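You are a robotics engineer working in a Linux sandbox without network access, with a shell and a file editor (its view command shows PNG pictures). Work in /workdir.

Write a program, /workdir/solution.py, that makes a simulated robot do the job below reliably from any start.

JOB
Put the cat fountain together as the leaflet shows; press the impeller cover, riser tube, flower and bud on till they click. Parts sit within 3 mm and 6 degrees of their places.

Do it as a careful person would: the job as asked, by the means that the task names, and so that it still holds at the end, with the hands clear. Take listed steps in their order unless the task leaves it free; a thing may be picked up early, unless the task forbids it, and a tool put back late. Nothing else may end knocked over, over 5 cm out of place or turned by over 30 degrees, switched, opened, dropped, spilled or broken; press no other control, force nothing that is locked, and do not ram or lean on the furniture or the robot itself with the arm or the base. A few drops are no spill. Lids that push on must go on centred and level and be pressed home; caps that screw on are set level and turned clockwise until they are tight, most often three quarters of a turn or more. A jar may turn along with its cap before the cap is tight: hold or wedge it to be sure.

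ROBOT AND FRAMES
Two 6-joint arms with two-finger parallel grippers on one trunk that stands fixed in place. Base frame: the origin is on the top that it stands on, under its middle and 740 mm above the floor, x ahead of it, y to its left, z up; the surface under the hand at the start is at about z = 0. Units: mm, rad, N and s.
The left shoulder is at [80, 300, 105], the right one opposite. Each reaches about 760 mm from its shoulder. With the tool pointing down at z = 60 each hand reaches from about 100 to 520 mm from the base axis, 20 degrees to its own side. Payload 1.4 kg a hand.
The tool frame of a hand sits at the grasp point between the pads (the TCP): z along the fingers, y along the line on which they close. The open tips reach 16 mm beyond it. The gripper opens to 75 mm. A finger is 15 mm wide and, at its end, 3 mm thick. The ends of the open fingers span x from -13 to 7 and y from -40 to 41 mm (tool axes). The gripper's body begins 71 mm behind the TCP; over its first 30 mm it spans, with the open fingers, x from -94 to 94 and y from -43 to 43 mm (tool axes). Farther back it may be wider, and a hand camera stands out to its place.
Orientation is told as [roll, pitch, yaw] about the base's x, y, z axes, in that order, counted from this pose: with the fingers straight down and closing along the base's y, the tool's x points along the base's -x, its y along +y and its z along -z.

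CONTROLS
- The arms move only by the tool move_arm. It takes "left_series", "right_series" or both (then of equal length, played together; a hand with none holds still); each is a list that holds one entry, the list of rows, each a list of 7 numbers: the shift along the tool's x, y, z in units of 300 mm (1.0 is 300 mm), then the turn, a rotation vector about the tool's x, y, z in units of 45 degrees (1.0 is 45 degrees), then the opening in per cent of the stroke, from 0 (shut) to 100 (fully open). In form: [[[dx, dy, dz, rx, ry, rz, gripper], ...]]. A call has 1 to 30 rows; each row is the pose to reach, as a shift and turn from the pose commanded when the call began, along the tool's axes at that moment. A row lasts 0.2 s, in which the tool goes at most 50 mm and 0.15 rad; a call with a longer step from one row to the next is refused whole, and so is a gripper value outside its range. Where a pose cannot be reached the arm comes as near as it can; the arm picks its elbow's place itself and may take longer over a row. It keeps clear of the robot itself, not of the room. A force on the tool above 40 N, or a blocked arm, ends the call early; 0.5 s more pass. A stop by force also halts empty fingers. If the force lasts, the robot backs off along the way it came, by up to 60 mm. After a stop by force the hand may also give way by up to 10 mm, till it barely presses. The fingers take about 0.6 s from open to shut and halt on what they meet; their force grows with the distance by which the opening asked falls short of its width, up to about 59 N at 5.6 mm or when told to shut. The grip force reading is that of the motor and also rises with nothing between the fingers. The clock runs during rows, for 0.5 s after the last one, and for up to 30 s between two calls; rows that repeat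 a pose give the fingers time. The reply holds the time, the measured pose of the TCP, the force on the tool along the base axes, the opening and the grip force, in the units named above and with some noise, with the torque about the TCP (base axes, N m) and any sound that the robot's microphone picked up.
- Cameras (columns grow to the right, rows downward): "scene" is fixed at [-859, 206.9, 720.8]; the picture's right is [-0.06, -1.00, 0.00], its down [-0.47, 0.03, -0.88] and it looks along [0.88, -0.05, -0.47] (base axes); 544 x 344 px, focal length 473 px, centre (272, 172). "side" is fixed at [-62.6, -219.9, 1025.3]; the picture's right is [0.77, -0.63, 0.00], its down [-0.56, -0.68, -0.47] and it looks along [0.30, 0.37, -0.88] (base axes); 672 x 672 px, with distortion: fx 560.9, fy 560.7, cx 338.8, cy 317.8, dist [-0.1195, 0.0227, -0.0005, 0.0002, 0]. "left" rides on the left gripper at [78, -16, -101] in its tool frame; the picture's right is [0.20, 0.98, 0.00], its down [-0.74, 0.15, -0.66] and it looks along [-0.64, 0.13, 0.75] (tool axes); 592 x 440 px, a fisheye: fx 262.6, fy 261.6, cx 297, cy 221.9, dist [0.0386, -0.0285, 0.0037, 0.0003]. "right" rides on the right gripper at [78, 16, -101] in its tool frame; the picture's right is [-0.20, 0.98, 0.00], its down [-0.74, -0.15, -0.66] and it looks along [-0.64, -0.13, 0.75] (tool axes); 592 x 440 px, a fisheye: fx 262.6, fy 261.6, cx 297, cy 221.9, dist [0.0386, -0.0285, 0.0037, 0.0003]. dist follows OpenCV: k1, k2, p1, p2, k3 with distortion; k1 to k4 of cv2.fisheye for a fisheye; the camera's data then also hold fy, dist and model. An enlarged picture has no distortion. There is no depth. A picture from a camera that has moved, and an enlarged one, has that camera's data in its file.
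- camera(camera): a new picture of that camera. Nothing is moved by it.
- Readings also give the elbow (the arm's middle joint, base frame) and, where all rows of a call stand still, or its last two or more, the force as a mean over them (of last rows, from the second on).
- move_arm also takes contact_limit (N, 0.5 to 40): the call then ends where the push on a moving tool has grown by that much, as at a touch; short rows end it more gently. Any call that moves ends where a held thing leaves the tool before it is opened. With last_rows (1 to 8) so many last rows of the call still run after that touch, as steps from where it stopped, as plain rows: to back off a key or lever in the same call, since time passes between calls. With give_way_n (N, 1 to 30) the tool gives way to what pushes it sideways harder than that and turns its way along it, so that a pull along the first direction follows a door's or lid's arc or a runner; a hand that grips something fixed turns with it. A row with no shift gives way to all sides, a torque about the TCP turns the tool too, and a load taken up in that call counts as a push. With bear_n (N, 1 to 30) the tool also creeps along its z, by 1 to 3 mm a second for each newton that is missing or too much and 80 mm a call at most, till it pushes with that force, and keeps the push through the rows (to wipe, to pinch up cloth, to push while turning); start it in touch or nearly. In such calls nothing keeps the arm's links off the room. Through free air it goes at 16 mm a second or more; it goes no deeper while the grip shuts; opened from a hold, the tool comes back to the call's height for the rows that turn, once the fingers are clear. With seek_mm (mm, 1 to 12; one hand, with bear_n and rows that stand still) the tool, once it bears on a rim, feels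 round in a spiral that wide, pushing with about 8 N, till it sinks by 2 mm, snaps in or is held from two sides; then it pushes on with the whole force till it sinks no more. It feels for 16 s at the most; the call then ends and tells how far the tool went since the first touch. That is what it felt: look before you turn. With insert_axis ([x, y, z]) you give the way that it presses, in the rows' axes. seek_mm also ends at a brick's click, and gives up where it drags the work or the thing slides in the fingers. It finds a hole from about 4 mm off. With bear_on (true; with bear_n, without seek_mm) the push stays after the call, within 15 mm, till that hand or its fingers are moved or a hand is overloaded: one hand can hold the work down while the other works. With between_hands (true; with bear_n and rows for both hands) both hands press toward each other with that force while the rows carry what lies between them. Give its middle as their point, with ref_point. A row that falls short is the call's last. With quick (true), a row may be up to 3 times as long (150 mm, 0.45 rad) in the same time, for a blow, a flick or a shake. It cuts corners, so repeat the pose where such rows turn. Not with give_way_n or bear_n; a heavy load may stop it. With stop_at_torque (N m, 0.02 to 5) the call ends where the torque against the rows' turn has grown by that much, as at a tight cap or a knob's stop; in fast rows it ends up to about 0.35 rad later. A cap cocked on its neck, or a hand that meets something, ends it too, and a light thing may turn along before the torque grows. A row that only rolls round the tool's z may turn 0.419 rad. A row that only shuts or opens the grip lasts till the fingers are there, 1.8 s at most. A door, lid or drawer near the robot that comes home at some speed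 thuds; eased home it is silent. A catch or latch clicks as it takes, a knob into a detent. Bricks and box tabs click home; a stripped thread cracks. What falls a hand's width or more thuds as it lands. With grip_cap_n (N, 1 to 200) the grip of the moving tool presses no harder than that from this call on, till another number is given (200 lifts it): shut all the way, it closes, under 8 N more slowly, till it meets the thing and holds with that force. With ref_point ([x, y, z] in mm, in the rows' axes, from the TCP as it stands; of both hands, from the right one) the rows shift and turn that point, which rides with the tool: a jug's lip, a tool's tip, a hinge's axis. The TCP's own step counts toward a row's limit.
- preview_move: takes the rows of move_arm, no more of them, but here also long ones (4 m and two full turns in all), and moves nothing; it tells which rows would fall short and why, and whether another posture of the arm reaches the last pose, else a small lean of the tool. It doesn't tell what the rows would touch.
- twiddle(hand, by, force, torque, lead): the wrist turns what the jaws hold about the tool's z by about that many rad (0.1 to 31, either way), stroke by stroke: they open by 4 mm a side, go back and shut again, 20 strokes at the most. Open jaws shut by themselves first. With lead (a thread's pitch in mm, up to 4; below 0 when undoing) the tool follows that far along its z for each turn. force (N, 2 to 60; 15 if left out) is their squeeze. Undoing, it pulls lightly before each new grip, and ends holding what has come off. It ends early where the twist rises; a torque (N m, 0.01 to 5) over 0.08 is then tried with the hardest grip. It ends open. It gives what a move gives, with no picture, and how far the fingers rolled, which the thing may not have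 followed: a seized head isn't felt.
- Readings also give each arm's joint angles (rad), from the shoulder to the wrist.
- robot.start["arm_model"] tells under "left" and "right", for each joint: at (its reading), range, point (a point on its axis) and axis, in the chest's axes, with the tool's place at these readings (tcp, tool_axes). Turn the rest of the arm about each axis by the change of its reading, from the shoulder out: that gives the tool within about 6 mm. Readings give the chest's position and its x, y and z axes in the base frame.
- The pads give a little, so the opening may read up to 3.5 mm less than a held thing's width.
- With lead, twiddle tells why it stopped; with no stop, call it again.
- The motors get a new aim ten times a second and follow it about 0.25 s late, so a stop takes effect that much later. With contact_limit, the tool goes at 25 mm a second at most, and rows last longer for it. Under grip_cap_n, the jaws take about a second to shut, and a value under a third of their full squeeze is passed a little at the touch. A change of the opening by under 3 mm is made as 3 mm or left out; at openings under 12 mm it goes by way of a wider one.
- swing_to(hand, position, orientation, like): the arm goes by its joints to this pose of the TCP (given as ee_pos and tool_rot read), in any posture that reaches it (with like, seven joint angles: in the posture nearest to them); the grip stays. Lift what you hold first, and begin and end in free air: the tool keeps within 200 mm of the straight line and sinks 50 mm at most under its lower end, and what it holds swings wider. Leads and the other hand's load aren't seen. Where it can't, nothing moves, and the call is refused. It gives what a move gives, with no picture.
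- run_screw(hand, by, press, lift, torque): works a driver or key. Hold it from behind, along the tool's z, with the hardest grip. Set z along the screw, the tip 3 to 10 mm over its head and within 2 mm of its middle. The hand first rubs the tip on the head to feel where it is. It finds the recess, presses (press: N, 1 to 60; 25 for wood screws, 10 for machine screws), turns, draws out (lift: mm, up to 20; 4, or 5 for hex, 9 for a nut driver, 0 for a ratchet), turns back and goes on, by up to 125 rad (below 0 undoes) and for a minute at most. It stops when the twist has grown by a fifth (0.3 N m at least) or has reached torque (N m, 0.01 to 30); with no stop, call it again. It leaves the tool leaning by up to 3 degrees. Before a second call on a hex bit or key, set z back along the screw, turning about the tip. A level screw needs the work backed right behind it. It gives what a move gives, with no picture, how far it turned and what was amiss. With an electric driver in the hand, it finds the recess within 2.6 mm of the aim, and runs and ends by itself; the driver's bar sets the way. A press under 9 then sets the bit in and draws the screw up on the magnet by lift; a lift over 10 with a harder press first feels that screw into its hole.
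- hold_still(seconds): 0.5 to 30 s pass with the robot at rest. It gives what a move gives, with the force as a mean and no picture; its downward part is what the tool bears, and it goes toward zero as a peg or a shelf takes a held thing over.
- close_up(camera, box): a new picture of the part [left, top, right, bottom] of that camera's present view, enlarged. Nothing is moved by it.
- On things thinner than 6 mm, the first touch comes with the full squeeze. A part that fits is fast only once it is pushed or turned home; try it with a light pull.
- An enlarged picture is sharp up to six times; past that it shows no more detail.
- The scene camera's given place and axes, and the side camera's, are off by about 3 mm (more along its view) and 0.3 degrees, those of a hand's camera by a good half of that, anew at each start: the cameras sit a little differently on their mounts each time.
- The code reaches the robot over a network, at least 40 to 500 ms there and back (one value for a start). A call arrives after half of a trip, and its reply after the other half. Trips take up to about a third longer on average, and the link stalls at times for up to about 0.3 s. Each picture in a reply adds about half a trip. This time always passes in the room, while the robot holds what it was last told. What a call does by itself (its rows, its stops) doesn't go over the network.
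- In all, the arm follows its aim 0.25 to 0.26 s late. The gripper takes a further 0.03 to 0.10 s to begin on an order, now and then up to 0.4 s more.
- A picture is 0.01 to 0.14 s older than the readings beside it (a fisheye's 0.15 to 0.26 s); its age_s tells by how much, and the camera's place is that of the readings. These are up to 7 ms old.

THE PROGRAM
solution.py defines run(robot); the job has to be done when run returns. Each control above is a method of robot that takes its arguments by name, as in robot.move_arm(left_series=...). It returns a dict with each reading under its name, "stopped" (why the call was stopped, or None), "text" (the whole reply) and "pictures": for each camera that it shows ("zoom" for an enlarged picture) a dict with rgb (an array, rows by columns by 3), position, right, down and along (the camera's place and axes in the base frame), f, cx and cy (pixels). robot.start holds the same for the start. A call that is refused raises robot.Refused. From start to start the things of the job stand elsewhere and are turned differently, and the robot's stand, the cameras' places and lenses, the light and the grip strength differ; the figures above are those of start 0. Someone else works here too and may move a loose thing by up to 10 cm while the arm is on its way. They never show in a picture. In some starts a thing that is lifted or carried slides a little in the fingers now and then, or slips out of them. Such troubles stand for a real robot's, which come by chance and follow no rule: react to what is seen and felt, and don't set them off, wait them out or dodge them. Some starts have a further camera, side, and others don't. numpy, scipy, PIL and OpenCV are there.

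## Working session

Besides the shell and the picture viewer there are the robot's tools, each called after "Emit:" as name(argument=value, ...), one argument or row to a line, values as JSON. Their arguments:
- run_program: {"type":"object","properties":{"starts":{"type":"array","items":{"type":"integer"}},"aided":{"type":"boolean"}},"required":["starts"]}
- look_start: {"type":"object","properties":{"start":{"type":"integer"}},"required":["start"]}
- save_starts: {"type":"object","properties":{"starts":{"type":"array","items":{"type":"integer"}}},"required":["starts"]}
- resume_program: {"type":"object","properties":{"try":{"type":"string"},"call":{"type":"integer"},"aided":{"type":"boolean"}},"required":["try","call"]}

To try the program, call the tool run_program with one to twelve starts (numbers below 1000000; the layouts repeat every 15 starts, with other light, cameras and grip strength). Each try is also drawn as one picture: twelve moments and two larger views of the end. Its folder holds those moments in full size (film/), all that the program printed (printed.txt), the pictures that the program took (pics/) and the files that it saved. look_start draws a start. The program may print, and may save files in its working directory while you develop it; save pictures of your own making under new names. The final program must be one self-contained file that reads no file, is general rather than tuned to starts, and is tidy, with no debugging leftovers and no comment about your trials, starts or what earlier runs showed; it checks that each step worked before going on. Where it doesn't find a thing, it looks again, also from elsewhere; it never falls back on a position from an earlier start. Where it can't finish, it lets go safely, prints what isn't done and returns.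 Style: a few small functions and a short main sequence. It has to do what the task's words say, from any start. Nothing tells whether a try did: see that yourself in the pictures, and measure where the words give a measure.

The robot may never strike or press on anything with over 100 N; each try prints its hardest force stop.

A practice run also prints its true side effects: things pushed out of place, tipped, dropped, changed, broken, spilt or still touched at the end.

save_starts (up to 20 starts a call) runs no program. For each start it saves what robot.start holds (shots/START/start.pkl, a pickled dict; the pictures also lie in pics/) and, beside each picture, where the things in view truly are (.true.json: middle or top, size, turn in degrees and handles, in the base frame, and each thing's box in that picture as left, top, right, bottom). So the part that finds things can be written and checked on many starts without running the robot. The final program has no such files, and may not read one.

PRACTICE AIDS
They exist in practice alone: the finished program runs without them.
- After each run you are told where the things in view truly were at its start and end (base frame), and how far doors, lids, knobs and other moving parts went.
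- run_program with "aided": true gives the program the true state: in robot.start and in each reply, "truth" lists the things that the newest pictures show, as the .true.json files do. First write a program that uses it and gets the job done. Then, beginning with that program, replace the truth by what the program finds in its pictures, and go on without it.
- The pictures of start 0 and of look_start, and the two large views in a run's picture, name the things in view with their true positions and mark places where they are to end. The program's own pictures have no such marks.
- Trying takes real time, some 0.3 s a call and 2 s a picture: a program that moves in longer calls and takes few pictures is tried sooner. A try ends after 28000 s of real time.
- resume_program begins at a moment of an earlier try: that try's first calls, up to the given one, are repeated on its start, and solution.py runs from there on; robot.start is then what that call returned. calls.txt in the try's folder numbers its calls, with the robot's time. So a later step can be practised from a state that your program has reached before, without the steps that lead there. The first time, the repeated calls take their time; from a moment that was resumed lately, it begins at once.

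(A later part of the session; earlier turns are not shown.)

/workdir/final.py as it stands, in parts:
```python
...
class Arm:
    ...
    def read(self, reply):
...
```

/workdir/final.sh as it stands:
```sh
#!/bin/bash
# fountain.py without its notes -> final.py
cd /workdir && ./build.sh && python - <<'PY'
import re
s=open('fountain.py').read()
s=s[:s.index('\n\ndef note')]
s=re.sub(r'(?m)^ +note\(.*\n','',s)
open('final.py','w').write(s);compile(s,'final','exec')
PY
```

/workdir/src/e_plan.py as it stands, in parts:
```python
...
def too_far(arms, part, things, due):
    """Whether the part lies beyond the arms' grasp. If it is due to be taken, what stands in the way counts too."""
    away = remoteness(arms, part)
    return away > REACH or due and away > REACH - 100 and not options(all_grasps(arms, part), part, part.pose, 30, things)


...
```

```bash
cd /workdir && cat src/g_act.py; cat tq.py; cat bg.sh
```

```text
# ---------------------------------------------------------------- the work

SURE = 0.42                                            # share of its edges that shows where a part truly is
TRIES = 8
SPIRAL = [place(*(0.85 * k ** 0.5 * place(yaw=2.4 * k)[:3, 0]), 0.0015 * k * (-1) ** k) for k in (0, 0, *range(2, 13))]


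class Job:
    """The two arms and what they know of the things on the table."""

    def __init__(self, robot):
        self.arms = [Arm(robot, name) for name in ('left', 'right')]
        self.things = [Part('trunk', place(), TRUNK)] + [Part('foot', arm.foot, FOOT) for arm in self.arms]
        self.basin, self.seated, self.unseated = Part('basin', place()), [], []
        self.lost, self.table, self.sightings = None, None, 0
        for arm, arm.other in (self.arms, self.arms[::-1]):
            arm.swing(arm.q + [0, -0.15, -0.05, 0, 0, 0])
            self.park(arm, [PARK * arm.mirror])

    def loose(self, kind=None):
        return [thing for thing in self.things if thing.kind in LOOKS and kind in (None, thing.kind) and thing not in self.seated]

    def park(self, arm, path=None):
        if abs(arm.q - PARK * arm.mirror).max() > 0.05:
            arm.follow(path or sum(route(arm, arm.hand(arm.links(PARK * arm.mirror)), self.things), []))
        balls = arm.hand_balls(75)
        arm.parked = np.vstack([np.c_[apply(arm.hand(), balls[:, :3]), balls[:, 3]], arm.arm_balls(arm.q)])

    def tour(self, arm):
        """Pictures from all round the table."""
        views, arm.grip = [], 75
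        for q in SURVEY:
            arm.follow([q * arm.mirror])
            views.append(arm.look())
        self.park(arm, [PARK * arm.mirror])
        arm.wood = wood_tint(views)
        return views

    def missing(self, thing, views):
        """Whether the views show the thing's place without it."""
        inside = self.seated if thing is self.basin else []
        twin, others = thing.joined(inside), [other for other in self.things if other not in (thing, *inside)]
        if thing.kind == 'leaflet' or sum(len(edges_in(view, twin, [twin] + others)[0]) for view in views) < 0.1 * len(thing.outline[0]):
            return False
        return fit(twin, views, others, *twin.doubt(3)) < 0.8 * SURE

    def seek(self, kind, chart, angles):
        """Finds a thing of this kind, or None. The basin takes along what is in it."""
        if kind != 'basin':
            return find(Part(kind, place()), chart, self.things, angles)
        whole = find(self.basin.joined(self.seated), chart, [t for t in self.things if t not in self.seated], inside=self.seated)
        if whole:
            self.shift_fountain(whole.pose @ inv(self.basin.pose))
            self.sightings = 0
        return whole and self.basin

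    def survey(self):
        """Looks the table over, and finds what is not known yet or no longer where it was."""
        views, first = [view for arm in self.arms if not arm.load for view in self.tour(arm)], self.table is None
        if first:
            calibrate(self.arms, views)
        chart, loads = Chart(views), [arm.load for arm in self.arms]
        gone = [thing for thing in self.loose() if thing not in loads and self.missing(thing, best_views(thing, views, self.things, 3))]
        doubted = {thing.kind: thing for thing in self.loose() if thing is self.lost and thing not in gone}
        self.things = [thing for thing in self.things if thing not in (self.lost, *gone)]
        self.table, self.lost = chart.spots() if first else self.table, None
        for kind in LOOKS:
            angles = sorted({0, 0 if first else TIPPED.get(kind, 0)})
            for _ in range(1 + (kind == 'filter') - sum(thing.kind == kind for thing in self.things + self.unseated)):
                self.things += filter(None, [self.seek(kind, chart, angles) or doubted.pop(kind, None)])
                note('found', kind, self.things[-1].kind == kind and np.r_[self.things[-1].middle(), lean_of(self.things[-1].pose)])

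    def shift_fountain(self, move):
        for part in (self.basin, *self.seated, *self.unseated):
            part.pose = move @ part.pose

    def travel(self, arm, goal):
        """Goes over everything to above the goal, sees that nothing there has been moved, and goes down to it."""
        self.park(arm.other)
        over, down = route(arm, goal, self.things)
        arm.follow(over)
        view = arm.look()
        for thing in self.loose():
            if thing is not arm.load and norm((thing.pose - goal)[:2, 3]) < thing.radius + 120 and self.missing(thing, [view]):
                self.expect(arm, thing, 4)
        arm.follow(down or [arm.q])

    def locate(self, arm, part, far, lean=0.4, sure=SURE):
        """Measures the part's pose anew, if it shows. What is put together moves as one, and soon its heading is settled."""
        inside = self.seated if part is self.basin else []
        twin, view = part.joined(inside), arm.look(part.middle(), part.radius + 3 * far)
        twin.pose = place(*part.pose[:3, 3], yaw_of(part.pose)) if lean_of(part.pose) < 2 else part.pose
        others = [thing for thing in self.things if thing not in (part, *inside)]
        spin = 1.5 if part in self.seated else 0.02 if part is self.basin and self.sightings >= 3 else None
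        share = fit(twin, [view], others, *twin.doubt(far, lean, spin), SEARCHES)
        if share < sure or part in self.seated and norm(twin.middle() - part.middle()) > far + 1.5:
            return False
        if part in (self.basin, *self.seated):
            self.shift_fountain(twin.pose @ inv(part.pose) if part is self.basin else pose(twin.middle() - part.middle()))
        part.pose, self.sightings = twin.pose, self.sightings + (part is self.basin)
        return True

    def expect(self, arm, part, far):
        """Measures the part's pose anew; it has to be about where it was."""
        if not self.locate(arm, part, far):
            self.lost = self.basin if part in self.seated else part
            if part in self.seated:
                self.check_pump(arm)
            raise Trouble('the %s is not where it was' % part.kind)

    def check_pump(self, arm):
        """If the pump shows lifted out of its frame, it counts as a loose part again, with all that is on it."""
        pump, others = self.seated[0], [thing for thing in self.things if thing not in self.seated]
        whole = pump.joined(self.seated[1:]).at(pump.pose @ place(z=6))
        share = fit(whole, [arm.look(whole.middle(), whole.radius + 25)], others, (5, 5, 3, 6, 5, 5), whole.pose, SEARCHES[:1] * 8)
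        if share > 0.6 and (whole.pose - pump.pose)[2, 3] > 3:
            self.things, self.unseated, self.seated, self.lost = others + [whole], self.seated, [], None

    def drag(self, arm, part):
        """Pinches a far part, or presses on it with shut fingers, draws it nearer and lets it go."""
        way, pull = plan_drag(arm, part, self.things) or (None, None)
        if not way:
            raise Trouble('there is no way to draw the %s nearer' % part.kind)
        note('way', lean_of(way[0][0]), pull)
        planned, (first, arm.grip), (last, wide) = part.middle(), way[0], way[-1]
        self.travel(arm, hover(arm, pose(20 * unit(pull)) @ first, 15))
        for k, (hand, opening) in enumerate(way[:-1]):
            if k < 2:
                self.expect(arm, part, 4 - 2 * k)
            if opening != arm.grip:
                arm.fingers(opening)
            goal = pose(part.middle() - planned) @ hand
            arm.follow(arm.line(goal, 1.5))
            if part.kind != 'sleeve' and (k < 2 or part.kind not in ('flower', 'filter')):
                arm.nudge(goal, -16 * UP, 1)
            note('entry', (arm.hand() - goal)[:3, 3])
        arm.fingers(0, grip_cap_n=min(HOLDS[part.kind][0].force + 3, 20))
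        note('pinched', arm.opening)
        part.pose = pose(pull) @ part.pose
        (first, last), lift = pose(part.middle() - planned) @ [first, last], (wide > 0) * UP
        arm.follow(arm.lines([pose(6 * unit(pull) + 12 * lift) @ goal, pose(9 * lift) @ last, last], 4))
        note('dragged', arm.opening, (arm.hand() - last)[:3, 3])
        arm.fingers(wide)
        arm.follow(arm.lines([last, first, pose(18 * unit(pull) + 2 * UP) @ first], 3))
        self.expect(arm, part, 8)

    def put_aside(self, part):
        every = all_grasps(self.arms, part)
        ways = options(every, part, part.pose, 30, self.things)
        if not ways:
            raise Trouble('no hand reaches the %s' % part.kind)
        _, k = cheapest(every, ways, ways, 1)
        self.pick(part, every[k], ways[k][1])
        self.unload()

    def draw_in(self, due):
        """Draws all far parts nearer, before the growing fountain stands in the way. A part that hinders this is put aside."""
        parts = sorted((thing for thing in self.loose() if thing.kind in HOLDS), key=lambda thing: remoteness(self.arms, thing))
        for part in [part for part in parts if too_far(self.arms, part, self.things, part is due)]:
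            beside = [other for other in parts if 0 < norm(other.middle() - part.middle()) < 230 + other.radius]
            for obstacle, arm in itertools.product([None, *beside], self.arms):
                if plan_drag(arm, part, [thing for thing in self.things if thing is not obstacle]):
                    note('== drag', part.kind, arm.name, obstacle and obstacle.kind)
                    if obstacle:
                        self.put_aside(obstacle)
                    self.drag(arm, part)
                    break

    def pick(self, part, grasp, hand):
        arm, planned = grasp.arm, part.pose

        def goal():
            return (part.pose if part.kind in TURNS else unspun(part.pose, planned)) @ inv(planned) @ hand

        arm.grip = gap(grasp)
        self.travel(arm, hover(arm, hand, max(part.top() + 30 - hand[2, 3], 35)))
        self.expect(arm, part, 4)
        arm.follow(arm.line(place(z=2) @ goal(), 6))
        self.locate(arm, part, 1.5)
        arm.nudge(goal(), -8 * UP, 0.8)
        note('at', twist(inv(goal()) @ arm.hand())[:3])
        self.take(part, grasp)
        arm.follow(arm.line(hover(arm, arm.hand(), 30), 6))

    def take(self, part, grasp):
        """Shuts the fingers on the part."""
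        arm = grasp.arm
        arm.fingers(0, grip_cap_n=grasp.force)
        note('gripped', arm.opening)
        if not 0.6 * grasp.width < arm.opening < grasp.width + 6:
            raise Trouble('the fingers did not get hold of the %s' % part.kind)
        arm.load, arm.grasp, arm.held = part, grasp, gripped(inv(arm.hand()) @ part.pose, grasp)

    def check_load(self, arm):
        """Measures how the part lies in the fingers, if it shows."""
        part = arm.load
        view = arm.look(part.middle(), part.radius + 8)
        if part.kind == 'sleeve':
            jaws = arm.hand() @ place(y=arm.held[1, 3])
            view.pose = jaws @ np.diag([1, arm.grasp.width / (arm.opening + 0.8), 1, 1]) @ inv(jaws) @ view.pose
        fits = []
        for spread, handicap in ((1.5, 1, 1.5, 0.5, 2.5, 2), 0), ((3, 1, 3, 1, 6, 7), 0.1 if part.kind == 'sleeve' else 0.06):
            twin, others = part.at(part.pose), [thing for thing in self.things if thing is not part]
            fits.append((fit(twin, [view], others, spread, arm.hand() @ place(z=-8), SEARCHES) - handicap, twin.pose))
        share, T = max(fits, key=lambda found: found[0])
        note('held', twist(inv(arm.hand()) @ T @ inv(arm.held)) * [1, 1, 1, 57, 57, 57])
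        if share > SURE:
            part.pose, arm.held = T, inv(arm.hand()) @ T
        return share > SURE

    def let_go(self, arm, opening):
        arm.rest()
        arm.load = None
        arm.fingers(opening)

    def rise(self, arm, level):
        arm.follow(column(arm, arm.hand(), arm.hand_balls(arm.grip), level + 15) or [arm.q])

    def sink(self, arm, goal, force, enough=-2.5):
        """Lowers the hand till the load meets something or is low enough. Returns how far above the goal it then is."""
        for _ in range(30):
            before = (arm.hand() - goal)[2, 3]
            if before < enough:
                break
            arm.follow(arm.line(place(z=max(before - 6, enough - 2)) @ goal, 1.6), force)
            note('  sink', (arm.hand() - goal)[:3, 3], np.array(arm.reply[arm.name + '_ft_force']), arm.clicked or '')
            if before - (arm.hand() - goal)[2, 3] < 0.8:
                break
        return (arm.hand() - goal)[2, 3]

    def set_down(self, arm, spot):
        part, hand = arm.load, best_turn(arm.grasp, arm.load, spot, 30, self.things)[1]
        if hand is None:
            raise Trouble('there is no room to put the %s down' % part.kind)
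        self.travel(arm, hover(arm, hand, 30))
        self.check_load(arm)
        spot = unspun(spot, hand @ arm.held)
        if lean_of(inv(hand) @ arm.holding(spot)) < 12 and arm.solve(arm.holding(place(z=4) @ spot)) is not None:
            hand = arm.holding(spot)
        arm.follow(arm.line(place(z=4) @ hand, 6))
        self.sink(arm, hand, 0.5)
        self.let_go(arm, gap(arm.grasp))
        self.rise(arm, part.top())
        part.pose = spot if lean_of(spot) > 25 else place(*part.pose[:2, 3], 0, yaw_of(part.pose))

    def cross(self, arm, goal, host):
        """Brings the load from the lookout to above the goal, high enough to pass over its host."""
        high = hover(arm, goal, 28)
        for _ in range(5):
            if leeway(arm, arm.hand(), high, host) > 8:
                return arm.follow(arm.line(high, 8))
            arm.follow(arm.line(hover(arm, arm.hand(), 10), 4))
        raise Trouble('the %s hangs too low to pass over the %s' % (arm.load.kind, host.kind))

    def slide(self, arm, seat, height):
        """Levels the load and brings it to this height over its seat. Where it binds, it is rocked on its way."""
        for size in (0, 0.03, 0.045, 0.06):
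            start = (arm.load.pose - seat)[2, 3]
            rocks = [pose((start + s * (height - start)) * UP, size * np.sin(np.pi * s) * place(yaw=19 * s)[:3, 0])
                     for s in np.linspace(0, 1, 28 if size else 2)]
            arm.follow(arm.lines([arm.holding(seat @ rock) for rock in rocks], 5 if size else 2))
            note('  slide', size, start, (arm.load.pose - seat)[:3, 3], lean_of(arm.load.pose))
            if abs((arm.load.pose - seat)[2, 3] - height) < 4:
                return
        raise Trouble('the %s binds' % arm.load.kind)

    def thread(self, arm, mouth, depth):
        """Brings the load past a rim that it meets at this pose, trying one offset after the other. Returns how it went aside."""
        part, bias = arm.load, np.zeros(3)
        twisted = 0.006 if part.kind in TURNS else 0.1
        for offset in SPIRAL:
            aside = pose(bias) @ mouth @ offset @ inv(mouth)
            goal, tip = arm.holding(aside @ mouth), arm.held[:3, 3]
            arm.nudge(goal, tip, 0.3, twisted, 3)
            for size in (0, 5, 9):
                before = (arm.hand() - goal)[2, 3] if size else -1
                arm.stir(goal, tip, size, twisted)
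                note('  dip', offset[:2, 3], size, (part.pose - mouth)[:3, 3], lean_of(part.pose), np.array(arm.reply[arm.name + '_ft_force']))
                if (arm.hand() - goal)[2, 3] < before - 0.7 and self.sink(arm, goal, 2, -depth) < -depth:
                    return aside
            self.check_load(arm)
            if lean_of(arm.grasp.pose @ arm.held) > 16:
                break
            bias, height = misjudged(arm, mouth) / 2, (part.pose - mouth)[2, 3]
            if height < -depth:
                return aside
            arm.follow(arm.line(arm.holding(place(z=max(height, 0) + 5) @ mouth), 2))
        raise Trouble('the %s does not go into its place' % part.kind)

    def slip_on(self, arm, mouth):
        """The sleeve fits only once it has sprung back. It feels for the mouth, and then drops between the barely opened fingers."""
        arm.nudge(arm.holding(mouth), arm.held[:3, 3], 0.6, spare=3)
        self.sink(arm, arm.holding(mouth), 0.5)
        self.check_load(arm)
        note('  touch', (arm.load.pose - mouth)[:3, 3], lean_of(arm.load.pose))
        goal, tip = arm.holding(pose(0.8 * misjudged(arm, mouth)) @ mouth), arm.held[:3, 3]
        arm.follow(arm.line(place(z=3) @ goal, 1.5))
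        arm.nudge(goal, tip, 0.25, spare=1)
        note('  over', (arm.load.pose - mouth)[:3, 3], lean_of(arm.load.pose))
        self.let_go(arm, 46)
        arm.stir(goal, tip, 0)

    def press(self, arm, goal):
        """Presses ever harder till the part clicks."""
        for force in (14, 21, 27, 32):
            if not arm.clicked:
                with contextlib.suppress(Trouble):
                    arm.follow(arm.line(place(z=(arm.hand() - goal)[2, 3] - 2) @ goal, 1.5), force)
                    note('  press', force, twist(inv(goal) @ arm.hand()) * [1, 1, 1, 57, 57, 57], np.array(arm.reply[arm.name + '_ft_force']), arm.clicked or '')
        if not arm.clicked:
            raise Trouble('there was no click')

    def work_in(self, arm, step, host, seat):
        """Brings the load past the gates that are still ahead of it, and home. seat gives its pose for a height."""
        arm.clicked = False
        for gate in [gate for gate in step.gates if gate < (arm.load.pose - seat(0))[2, 3] + 12] or step.gates[-1:]:
            self.slide(arm, seat(0), gate + 4)
            self.check_load(arm)
            if host.kind != 'tube':
                self.locate(arm, host, 0.7)
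            if step.kind == 'sleeve':
                return self.slip_on(arm, seat(gate))
            aside = self.thread(arm, seat(gate), min(5, 0.6 * gate))
        self.sink(arm, arm.holding(aside @ seat(0)), 2)
        if step.clicks:
            self.press(arm, arm.holding(aside @ seat(0)))

    def leave_seated(self, arm, step, host, seat):
        """Works the load in and lets it go. If it does not sit well, it is gripped again."""
        part = arm.load
        for _ in range(1 if part.kind == 'sleeve' else 3):
            self.work_in(arm, step, host, seat)
            self.let_go(arm, gap(arm.grasp))
            released = arm.hand()
            if self.sits(arm, part, seat(0)) or step.clicks:
                return
            self.take_back(arm, part, released)
        raise Trouble('the %s does not sit in its place' % part.kind)

    def insert(self, arm, step, host):
        part = arm.load
        hand = best_turn(arm.grasp, part, host.pose @ pose(step.seat), step.gates[0] + 16, self.things)[1]
        if hand is None:
            raise Trouble('the %s arm does not reach the place of the %s' % (arm.name, part.kind))
        yaw = yaw_of(inv(host.pose) @ hand @ arm.held)

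        def seat(height):
            return host.pose @ place(z=height) @ place(*step.seat, np.pi * round(yaw / np.pi) if part.kind in TURNS else yaw)

        entry = arm.holding(seat(step.gates[0]))
        self.travel(arm, lookout(arm, entry, host, self.things) if host.kind == 'tube' else hover(arm, entry, 40))
        if not self.check_load(arm) or lean_of(arm.grasp.pose @ arm.held) > 9:
            raise Trouble('the %s has shifted in the fingers' % part.kind)
        self.expect(arm, host, 2.5 if host is not self.basin and self.locate(arm, self.basin, 4) else 4)
        if host.kind == 'tube':
            self.cross(arm, arm.holding(seat(step.gates[0])), host)
        arm.follow(arm.line(hover(arm, arm.holding(seat(step.gates[0])), 16), 12))
        try:
            self.leave_seated(arm, step, host, seat)
        except Trouble:
            if arm.load:
                self.slide(arm, seat(0), step.gates[0] + 8)
            raise
        part.pose = seat(0) if part.kind in TURNS else unspun(seat(0), part.pose)
        fitted, self.unseated = self.unseated or [part], []
        self.things, self.seated = [thing for thing in self.things if thing is not part] + fitted, self.seated + fitted

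    def sits(self, arm, part, seat):
        """Whether the part shows at its seat, before or after the hand has risen from it."""
        part.pose = seat if part.kind in TURNS else unspun(seat, part.pose)
        found = self.locate(arm, part, 2, 1.5, 0.53)
        self.rise(arm, max(part.top(), self.basin.top()))
        found = found or self.locate(arm, part, 2, 1.5, 0.53)
        off = inv(seat) @ part.pose
        note('off', twist(off) * [1, 1, 1, 57, 57, 57])
        straight = lean_of(off) < min(130 / part.radius, 4) and (part.kind not in TURNS or abs(yaw_of(off)) < 0.07)
        return found and straight and norm(off[:3, 3]) < 4

    def take_back(self, arm, part, hand):
        """Grips the part again where it was let go; a sleeve that has tipped lies wider and lower."""
        if part.kind == 'sleeve':
            arm.grip, hand = 75, place(z=-5) @ hand
        arm.follow(arm.line(hand, 5))
        arm.nudge(hand, -8 * UP, 0.8)
        part.pose = arm.hand() @ arm.held
        self.take(part, arm.grasp)
        self.check_load(arm)

    def fit_next(self):
        """Does the next step of the leaflet."""
        step = STEPS[len(self.seated)]
        part = min(self.loose(step.kind), key=lambda thing: remoteness(self.arms, thing), default=None)
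        host = next(thing for thing in (self.basin, *self.seated) if thing.kind == step.host)
        if not part or self.basin not in self.things:
            raise Trouble('the %s is not to be seen' % ('basin' if part else step.kind))
        self.draw_in(part)
        if host.kind == 'tube':
            host.pose = unspun(host.pose, self.basin.pose)
        for _ in range(6):
            self.lost = part
            if lean_of(part.pose) > 25:
                grasp, hand, stop = plan_righting(self.arms, part, self.things, self.table)
            else:
                grasp, hand, stop = plan_carry(self.arms, part, host.pose @ pose(step.seat), step.gates[0] + 24, self.things, self.table)
            note('==', part.kind, grasp.arm.name, lean_of(grasp.pose), stop is not None and stop[:2, 3])
            self.pick(part, grasp, hand)
            self.lost = None
            if stop is None:
                return self.insert(grasp.arm, step, host)
            self.set_down(grasp.arm, stop)
        raise Trouble('the %s does not come within reach of its place' % part.kind)

    def retreat(self):
        """Draws the hands back."""
        for arm in self.arms:
            if not arm.load and not arm.grip:
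                arm.fingers(min(arm.opening + 18, 75))
            arm.failures.append(arm.hand())
            self.park(arm)
            arm.swing(arm.q)

    def unload(self):
        """Puts down what is still held, well away from where the basin was if that is not to be seen."""
        table = self.table[norm(self.table - self.basin.middle(), axis=1) > 270 * (self.basin not in self.things)]
        for arm in self.arms:
            for spot in free_spots(arm.load, self.things, table, np.array([300, 100 * arm.side, 0])) if arm.load else ():
                if best_turn(arm.grasp, arm.load, spot, 30, self.things)[0] < 15:
                    return self.set_down(arm, spot)


def unspun(T, like):
    """The pose turned about its own z till it is most like the other."""
    return T @ place(yaw=-yaw_of(inv(like) @ T))


def gripped(held, grasp):
    """Where a part comes to lie in the hand as the fingers centre it."""
    held = pose(turn=np.arcsin(held[1, 2]) * unit(np.cross([0, 1, 0], held[:3, 2]))) @ held
    held[1, 3] = inv(grasp.pose)[1, 3]
    return held


def misjudged(arm, mouth):
    """How far along its line of sight the camera has misplaced the load, given that this rests on the mouth."""
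    ray = (arm.load.pose - arm.hand() @ arm.mount)[:3, 3]
    return ray / ray[2] * np.clip((arm.load.pose - mouth)[2, 3], -2, 2)


def attempt(robot, *actions):
    """Whether the actions all went through."""
    try:
        for action in actions:
            action()
    except (Trouble, robot.Refused, ValueError) as trouble:
        print('Setback:', trouble)
        return False
    return True


def run(robot):
    job = Job(robot)
    afresh = job.retreat, job.survey, job.unload, job.fit_next
    while len(job.seated) < len(STEPS):
        if not (job.seated and attempt(robot, job.fit_next) or any(attempt(robot, *afresh) for _ in range(TRIES))):
            print('Not in place:', ', '.join(step.kind for step in STEPS[len(job.seated):]))
            break
    any(attempt(robot, job.unload, job.retreat) for _ in range(TRIES))


def note(*words):
    pass
"""planner only: someone moves the due part (or the basin) by 50..100 mm"""
from tp import *
import fountain as F,random
np.set_printoptions(precision=0,suppress=True)
class J(Job):
    def __init__(s,n):
        s.arms,s.things,s.table=scene(n);s.seated=[];s.basin=s.loose('basin')[0];s.unseated=[];s.lost=None;s.log=[]
    def pick(s,p,g,H):
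        a=g.arm;a.grip=a.opening=gap(g);go(a,hover(a,H,max(p.top()+30-H[2,3],35)),s.things);a.load,a.grasp,a.held=p,g,gripped(inv(H)@p.pose,g);a.opening=g.width;a.grip=0
        s.log.append('%s:%s%d'%(p.kind[:2],a.name[0].upper(),round(lean_of(g.pose))))
    def set_down(s,a,spot):
        H=best_turn(a.grasp,a.load,spot,30,s.things)[1]
        if H is None:raise Trouble('no room')
        go(a,hover(a,H,30),s.things);a.load.pose=spot if lean_of(spot)>25 else place(*spot[:2,3],0,yaw_of(spot));a.load=None
    def drag(s,a,p):
        way,pull=plan_drag(a,p,s.things) or (0,0)
        if not way:raise Trouble('no drag')
        H,op=way[0];a.grip=a.opening=op;go(a,hover(a,pose(20*unit(pull))@H,15),s.things);p.pose=pose(pull)@p.pose;s.log.append('drag')
    def insert(s,a,st,host):
        p=a.load;T=host.pose@pose(st.seat);H=best_turn(a.grasp,p,T,st.gates[0]+16,s.things)[1]
        if H is None:raise Trouble('no seat')
        E=place(z=st.gates[0])@H;go(a,lookout(a,E,host,s.things) if host.kind=='tube' else hover(a,E,40),s.things);p.pose=T;a.load=None;s.seated.append(p)
def case(seed):
    R=random.Random(seed);n=R.randrange(15);j=J(n);k=R.randrange(11);base=R.random()<.15
    if base:k=0
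    for st in STEPS[:k]:
        p=min(j.loose(st.kind),key=lambda p:remoteness(j.arms,p),default=None)
        if not p:p=Part(st.kind,place());j.things.append(p)
        p.pose=next(h for h in(j.basin,*j.seated) if h.kind==st.host).pose@pose(st.seat);j.seated.append(p)
    for p in j.loose():
        if k and p.kind in HOLDS and remoteness(j.arms,p)>REACH:
            a=min(j.arms,key=lambda a:remoteness([a],p));p.pose=pose(unit((a.base-p.pose)[:3,3]*[1,1,0])*(remoteness([a],p)-620))@p.pose
    p=j.basin if base else min(j.loose(STEPS[k].kind),key=lambda p:remoteness(j.arms,p),default=None)
    if not p:return
    T=p.pose
    for _ in range(100):
        p.pose=place(*(T[:2,3]+R.uniform(50,100)*place(yaw=R.uniform(0,6.3))[:2,0]),0,yaw_of(T)+R.uniform(-.4,.4))
        if p.kind in('impeller','tube') and R.random()<.4:p.pose=p.pose@place(yaw=R.uniform(0,6.3))@p.resting(TIPPED[p.kind])
        O=[t for t in j.things if t is not p]
        if distance(O,p.points()).min()>11 and min(distance([p],t.points()).min() for t in O)>11 and remoteness(j.arms,p)<775:break
    else:return
    w='%d L%d %s %s t%d r%d'%(seed,n,p.kind,p.middle()[:2],lean_of(p.pose),remoteness(j.arms,p))
    return j,p,w,11 if base else k+1
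if __name__=='__main__':
  for seed in range(*map(int,sys.argv[1:])):
    c=case(seed);t0=time.time()
    if not c:continue
    j,p,w,end=c;e=''
    try:
        while len(j.seated)<end:j.fit_next()
    except Trouble as x:e='!! '+str(x)
    print(w,*j.log[-5:],e,'%.0fs'%(time.time()-t0),flush=True)
#!/bin/bash
# bg.sh a b c: planner test on both CPUs
cd /workdir; pkill -f bg/tq.py; cp fountain.py tq.py tp.py bg/; export OMP_NUM_THREADS=1 PYTHONPATH=$PYTHONPATH:/workdir
nohup nice -n 19 python bg/tq.py $1 $2 > tq.log 2>&1 &
nohup nice -n 19 python bg/tq.py $2 $3 > tq2.log 2>&1 &
```

```bash
cd /workdir && export OMP_NUM_THREADS=1 && sed -i 's/due and away > REACH - 100 and not options/due and away > REACH \/ 2 and not options/' src/e_plan.py && ./build.sh && for s in 29 321 353 389 390 429 437; do timeout 200 python tq.py $s $((s+1)); done
```

```text
29 L8 impeller [574. 234.] t78 r515 !! there is no way to stand the impeller up 21s
321 L4 basin [242. 302.] t0 r186 !! no hand reaches the place of the pump 1s
353 L1 impeller [ 16. -88.] t78 r217 !! there is no way to stand the impeller up 0s
389 L10 bud [ -38. -100.] t0 r224 !! the left arm finds no free way 22s
390 L9 basin [377.  44.] t0 r408 fi:R18 di:L18 fl:L51 fl:L18 bu:R30  47s
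429 L9 impeller [433. -11.] t78 r469 drag !! there is no way to stand the impeller up 13s
437 L8 basin [443. 186.] t0 r400 fi:L6 di:L18 fl:L40 fl:L18 bu:L32  51s
```

```bash
cd /workdir && export OMP_NUM_THREADS=1 && ./final.sh && cp final.py final_056.py && cp final.py solution.py && diff final_054.py solution.py; python -c "import ast;ast.parse(open('solution.py').read())"; grep -n "note\|open(\|pickle\|import " solution.py; pkill -f bg/tq.py; sed -n 1,60p solution.py
```

```text
909c909
<     steep = {k: grasp for k, grasp in every.items() if lean_of(grasp.pose) < 54}
---
>     steep = {k: grasp for k, grasp in every.items() if lean_of(grasp.pose) < (54 if grasp.pose[0, 2] < 0 else 25)}
914c914
<         for spot in spots if min(found, default=[np.inf])[0] > extra + 10 else ():
---
>         for spot in spots if all(way[0] > extra + 10 for way in found) else ():
917,918c917,919
<             if k is not None and (angle < 25 or options(steep, part, stop, 30, things)):
<                 found.append((cost + extra, len(found), k, stop))
---
>             if k is not None:
>                 onward = [way[0] for way in options(steep, part, stop, 30, things).values()] if angle > 25 else [0]
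>                 found += [(cost + extra + more, k, stop) for more in onward]
921c922
<     _, _, k, stop = min(found)
---
>     _, k, stop = min(found, key=lambda way: way[0])
971c972
<     return away > REACH or due and away > REACH - 100 and not options(all_grasps(arms, part), part, part.pose, 30, things)
---
>     return away > REACH or due and away > REACH / 2 and not options(all_grasps(arms, part), part, part.pose, 30, things)
6:import collections
7:import contextlib
8:import copy
9:import itertools
11:import cv2
12:import numpy as np
13:from numpy.linalg import inv, norm
14:from scipy.spatial.distance import cdist
15:from scipy.spatial.transform import Rotation
"""Puts the cat fountain together, guided by the two hand cameras.

Poses are 4 x 4 matrices in mm. A part's frame lies in the middle of its underside. A hand's frame lies at its TCP,
with z up along the wrist, y along the closing line and the camera on the side of -x.
"""
import collections
import contextlib
import copy
import itertools

import cv2
import numpy as np
from numpy.linalg import inv, norm
from scipy.spatial.distance import cdist
from scipy.spatial.transform import Rotation


class Trouble(Exception):
    """A step did not work."""


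# ---------------------------------------------------------------- geometry

UP = np.array([0, 0, 1.0])


def pose(shift=(0, 0, 0), turn=(0, 0, 0)):
    T = np.eye(4)
    T[:3, :3], T[:3, 3] = cv2.Rodrigues(np.array(turn, float))[0], shift
    return T


def place(x=0, y=0, z=0, yaw=0):
    return pose((x, y, z), (0, 0, yaw))


def twist(T):
    return np.r_[T[:3, 3], Rotation.from_matrix(T[:3, :3]).as_rotvec()]


def apply(T, points):
    return points @ T[:3, :3].T + T[:3, 3]


def unit(v):
    return v / (norm(v, axis=-1, keepdims=True) + 1e-12)


def yaw_of(T):
    return np.arctan2(T[1, 0] - T[0, 1], T[0, 0] + T[1, 1])


def lean_of(T):
    return np.degrees(np.arccos(np.clip(T[2, 2], -1, 1)))


def grid(*axes):
    return np.stack(np.meshgrid(*axes, indexing='ij'), -1).reshape(-1, len(axes)).astype(float)
```

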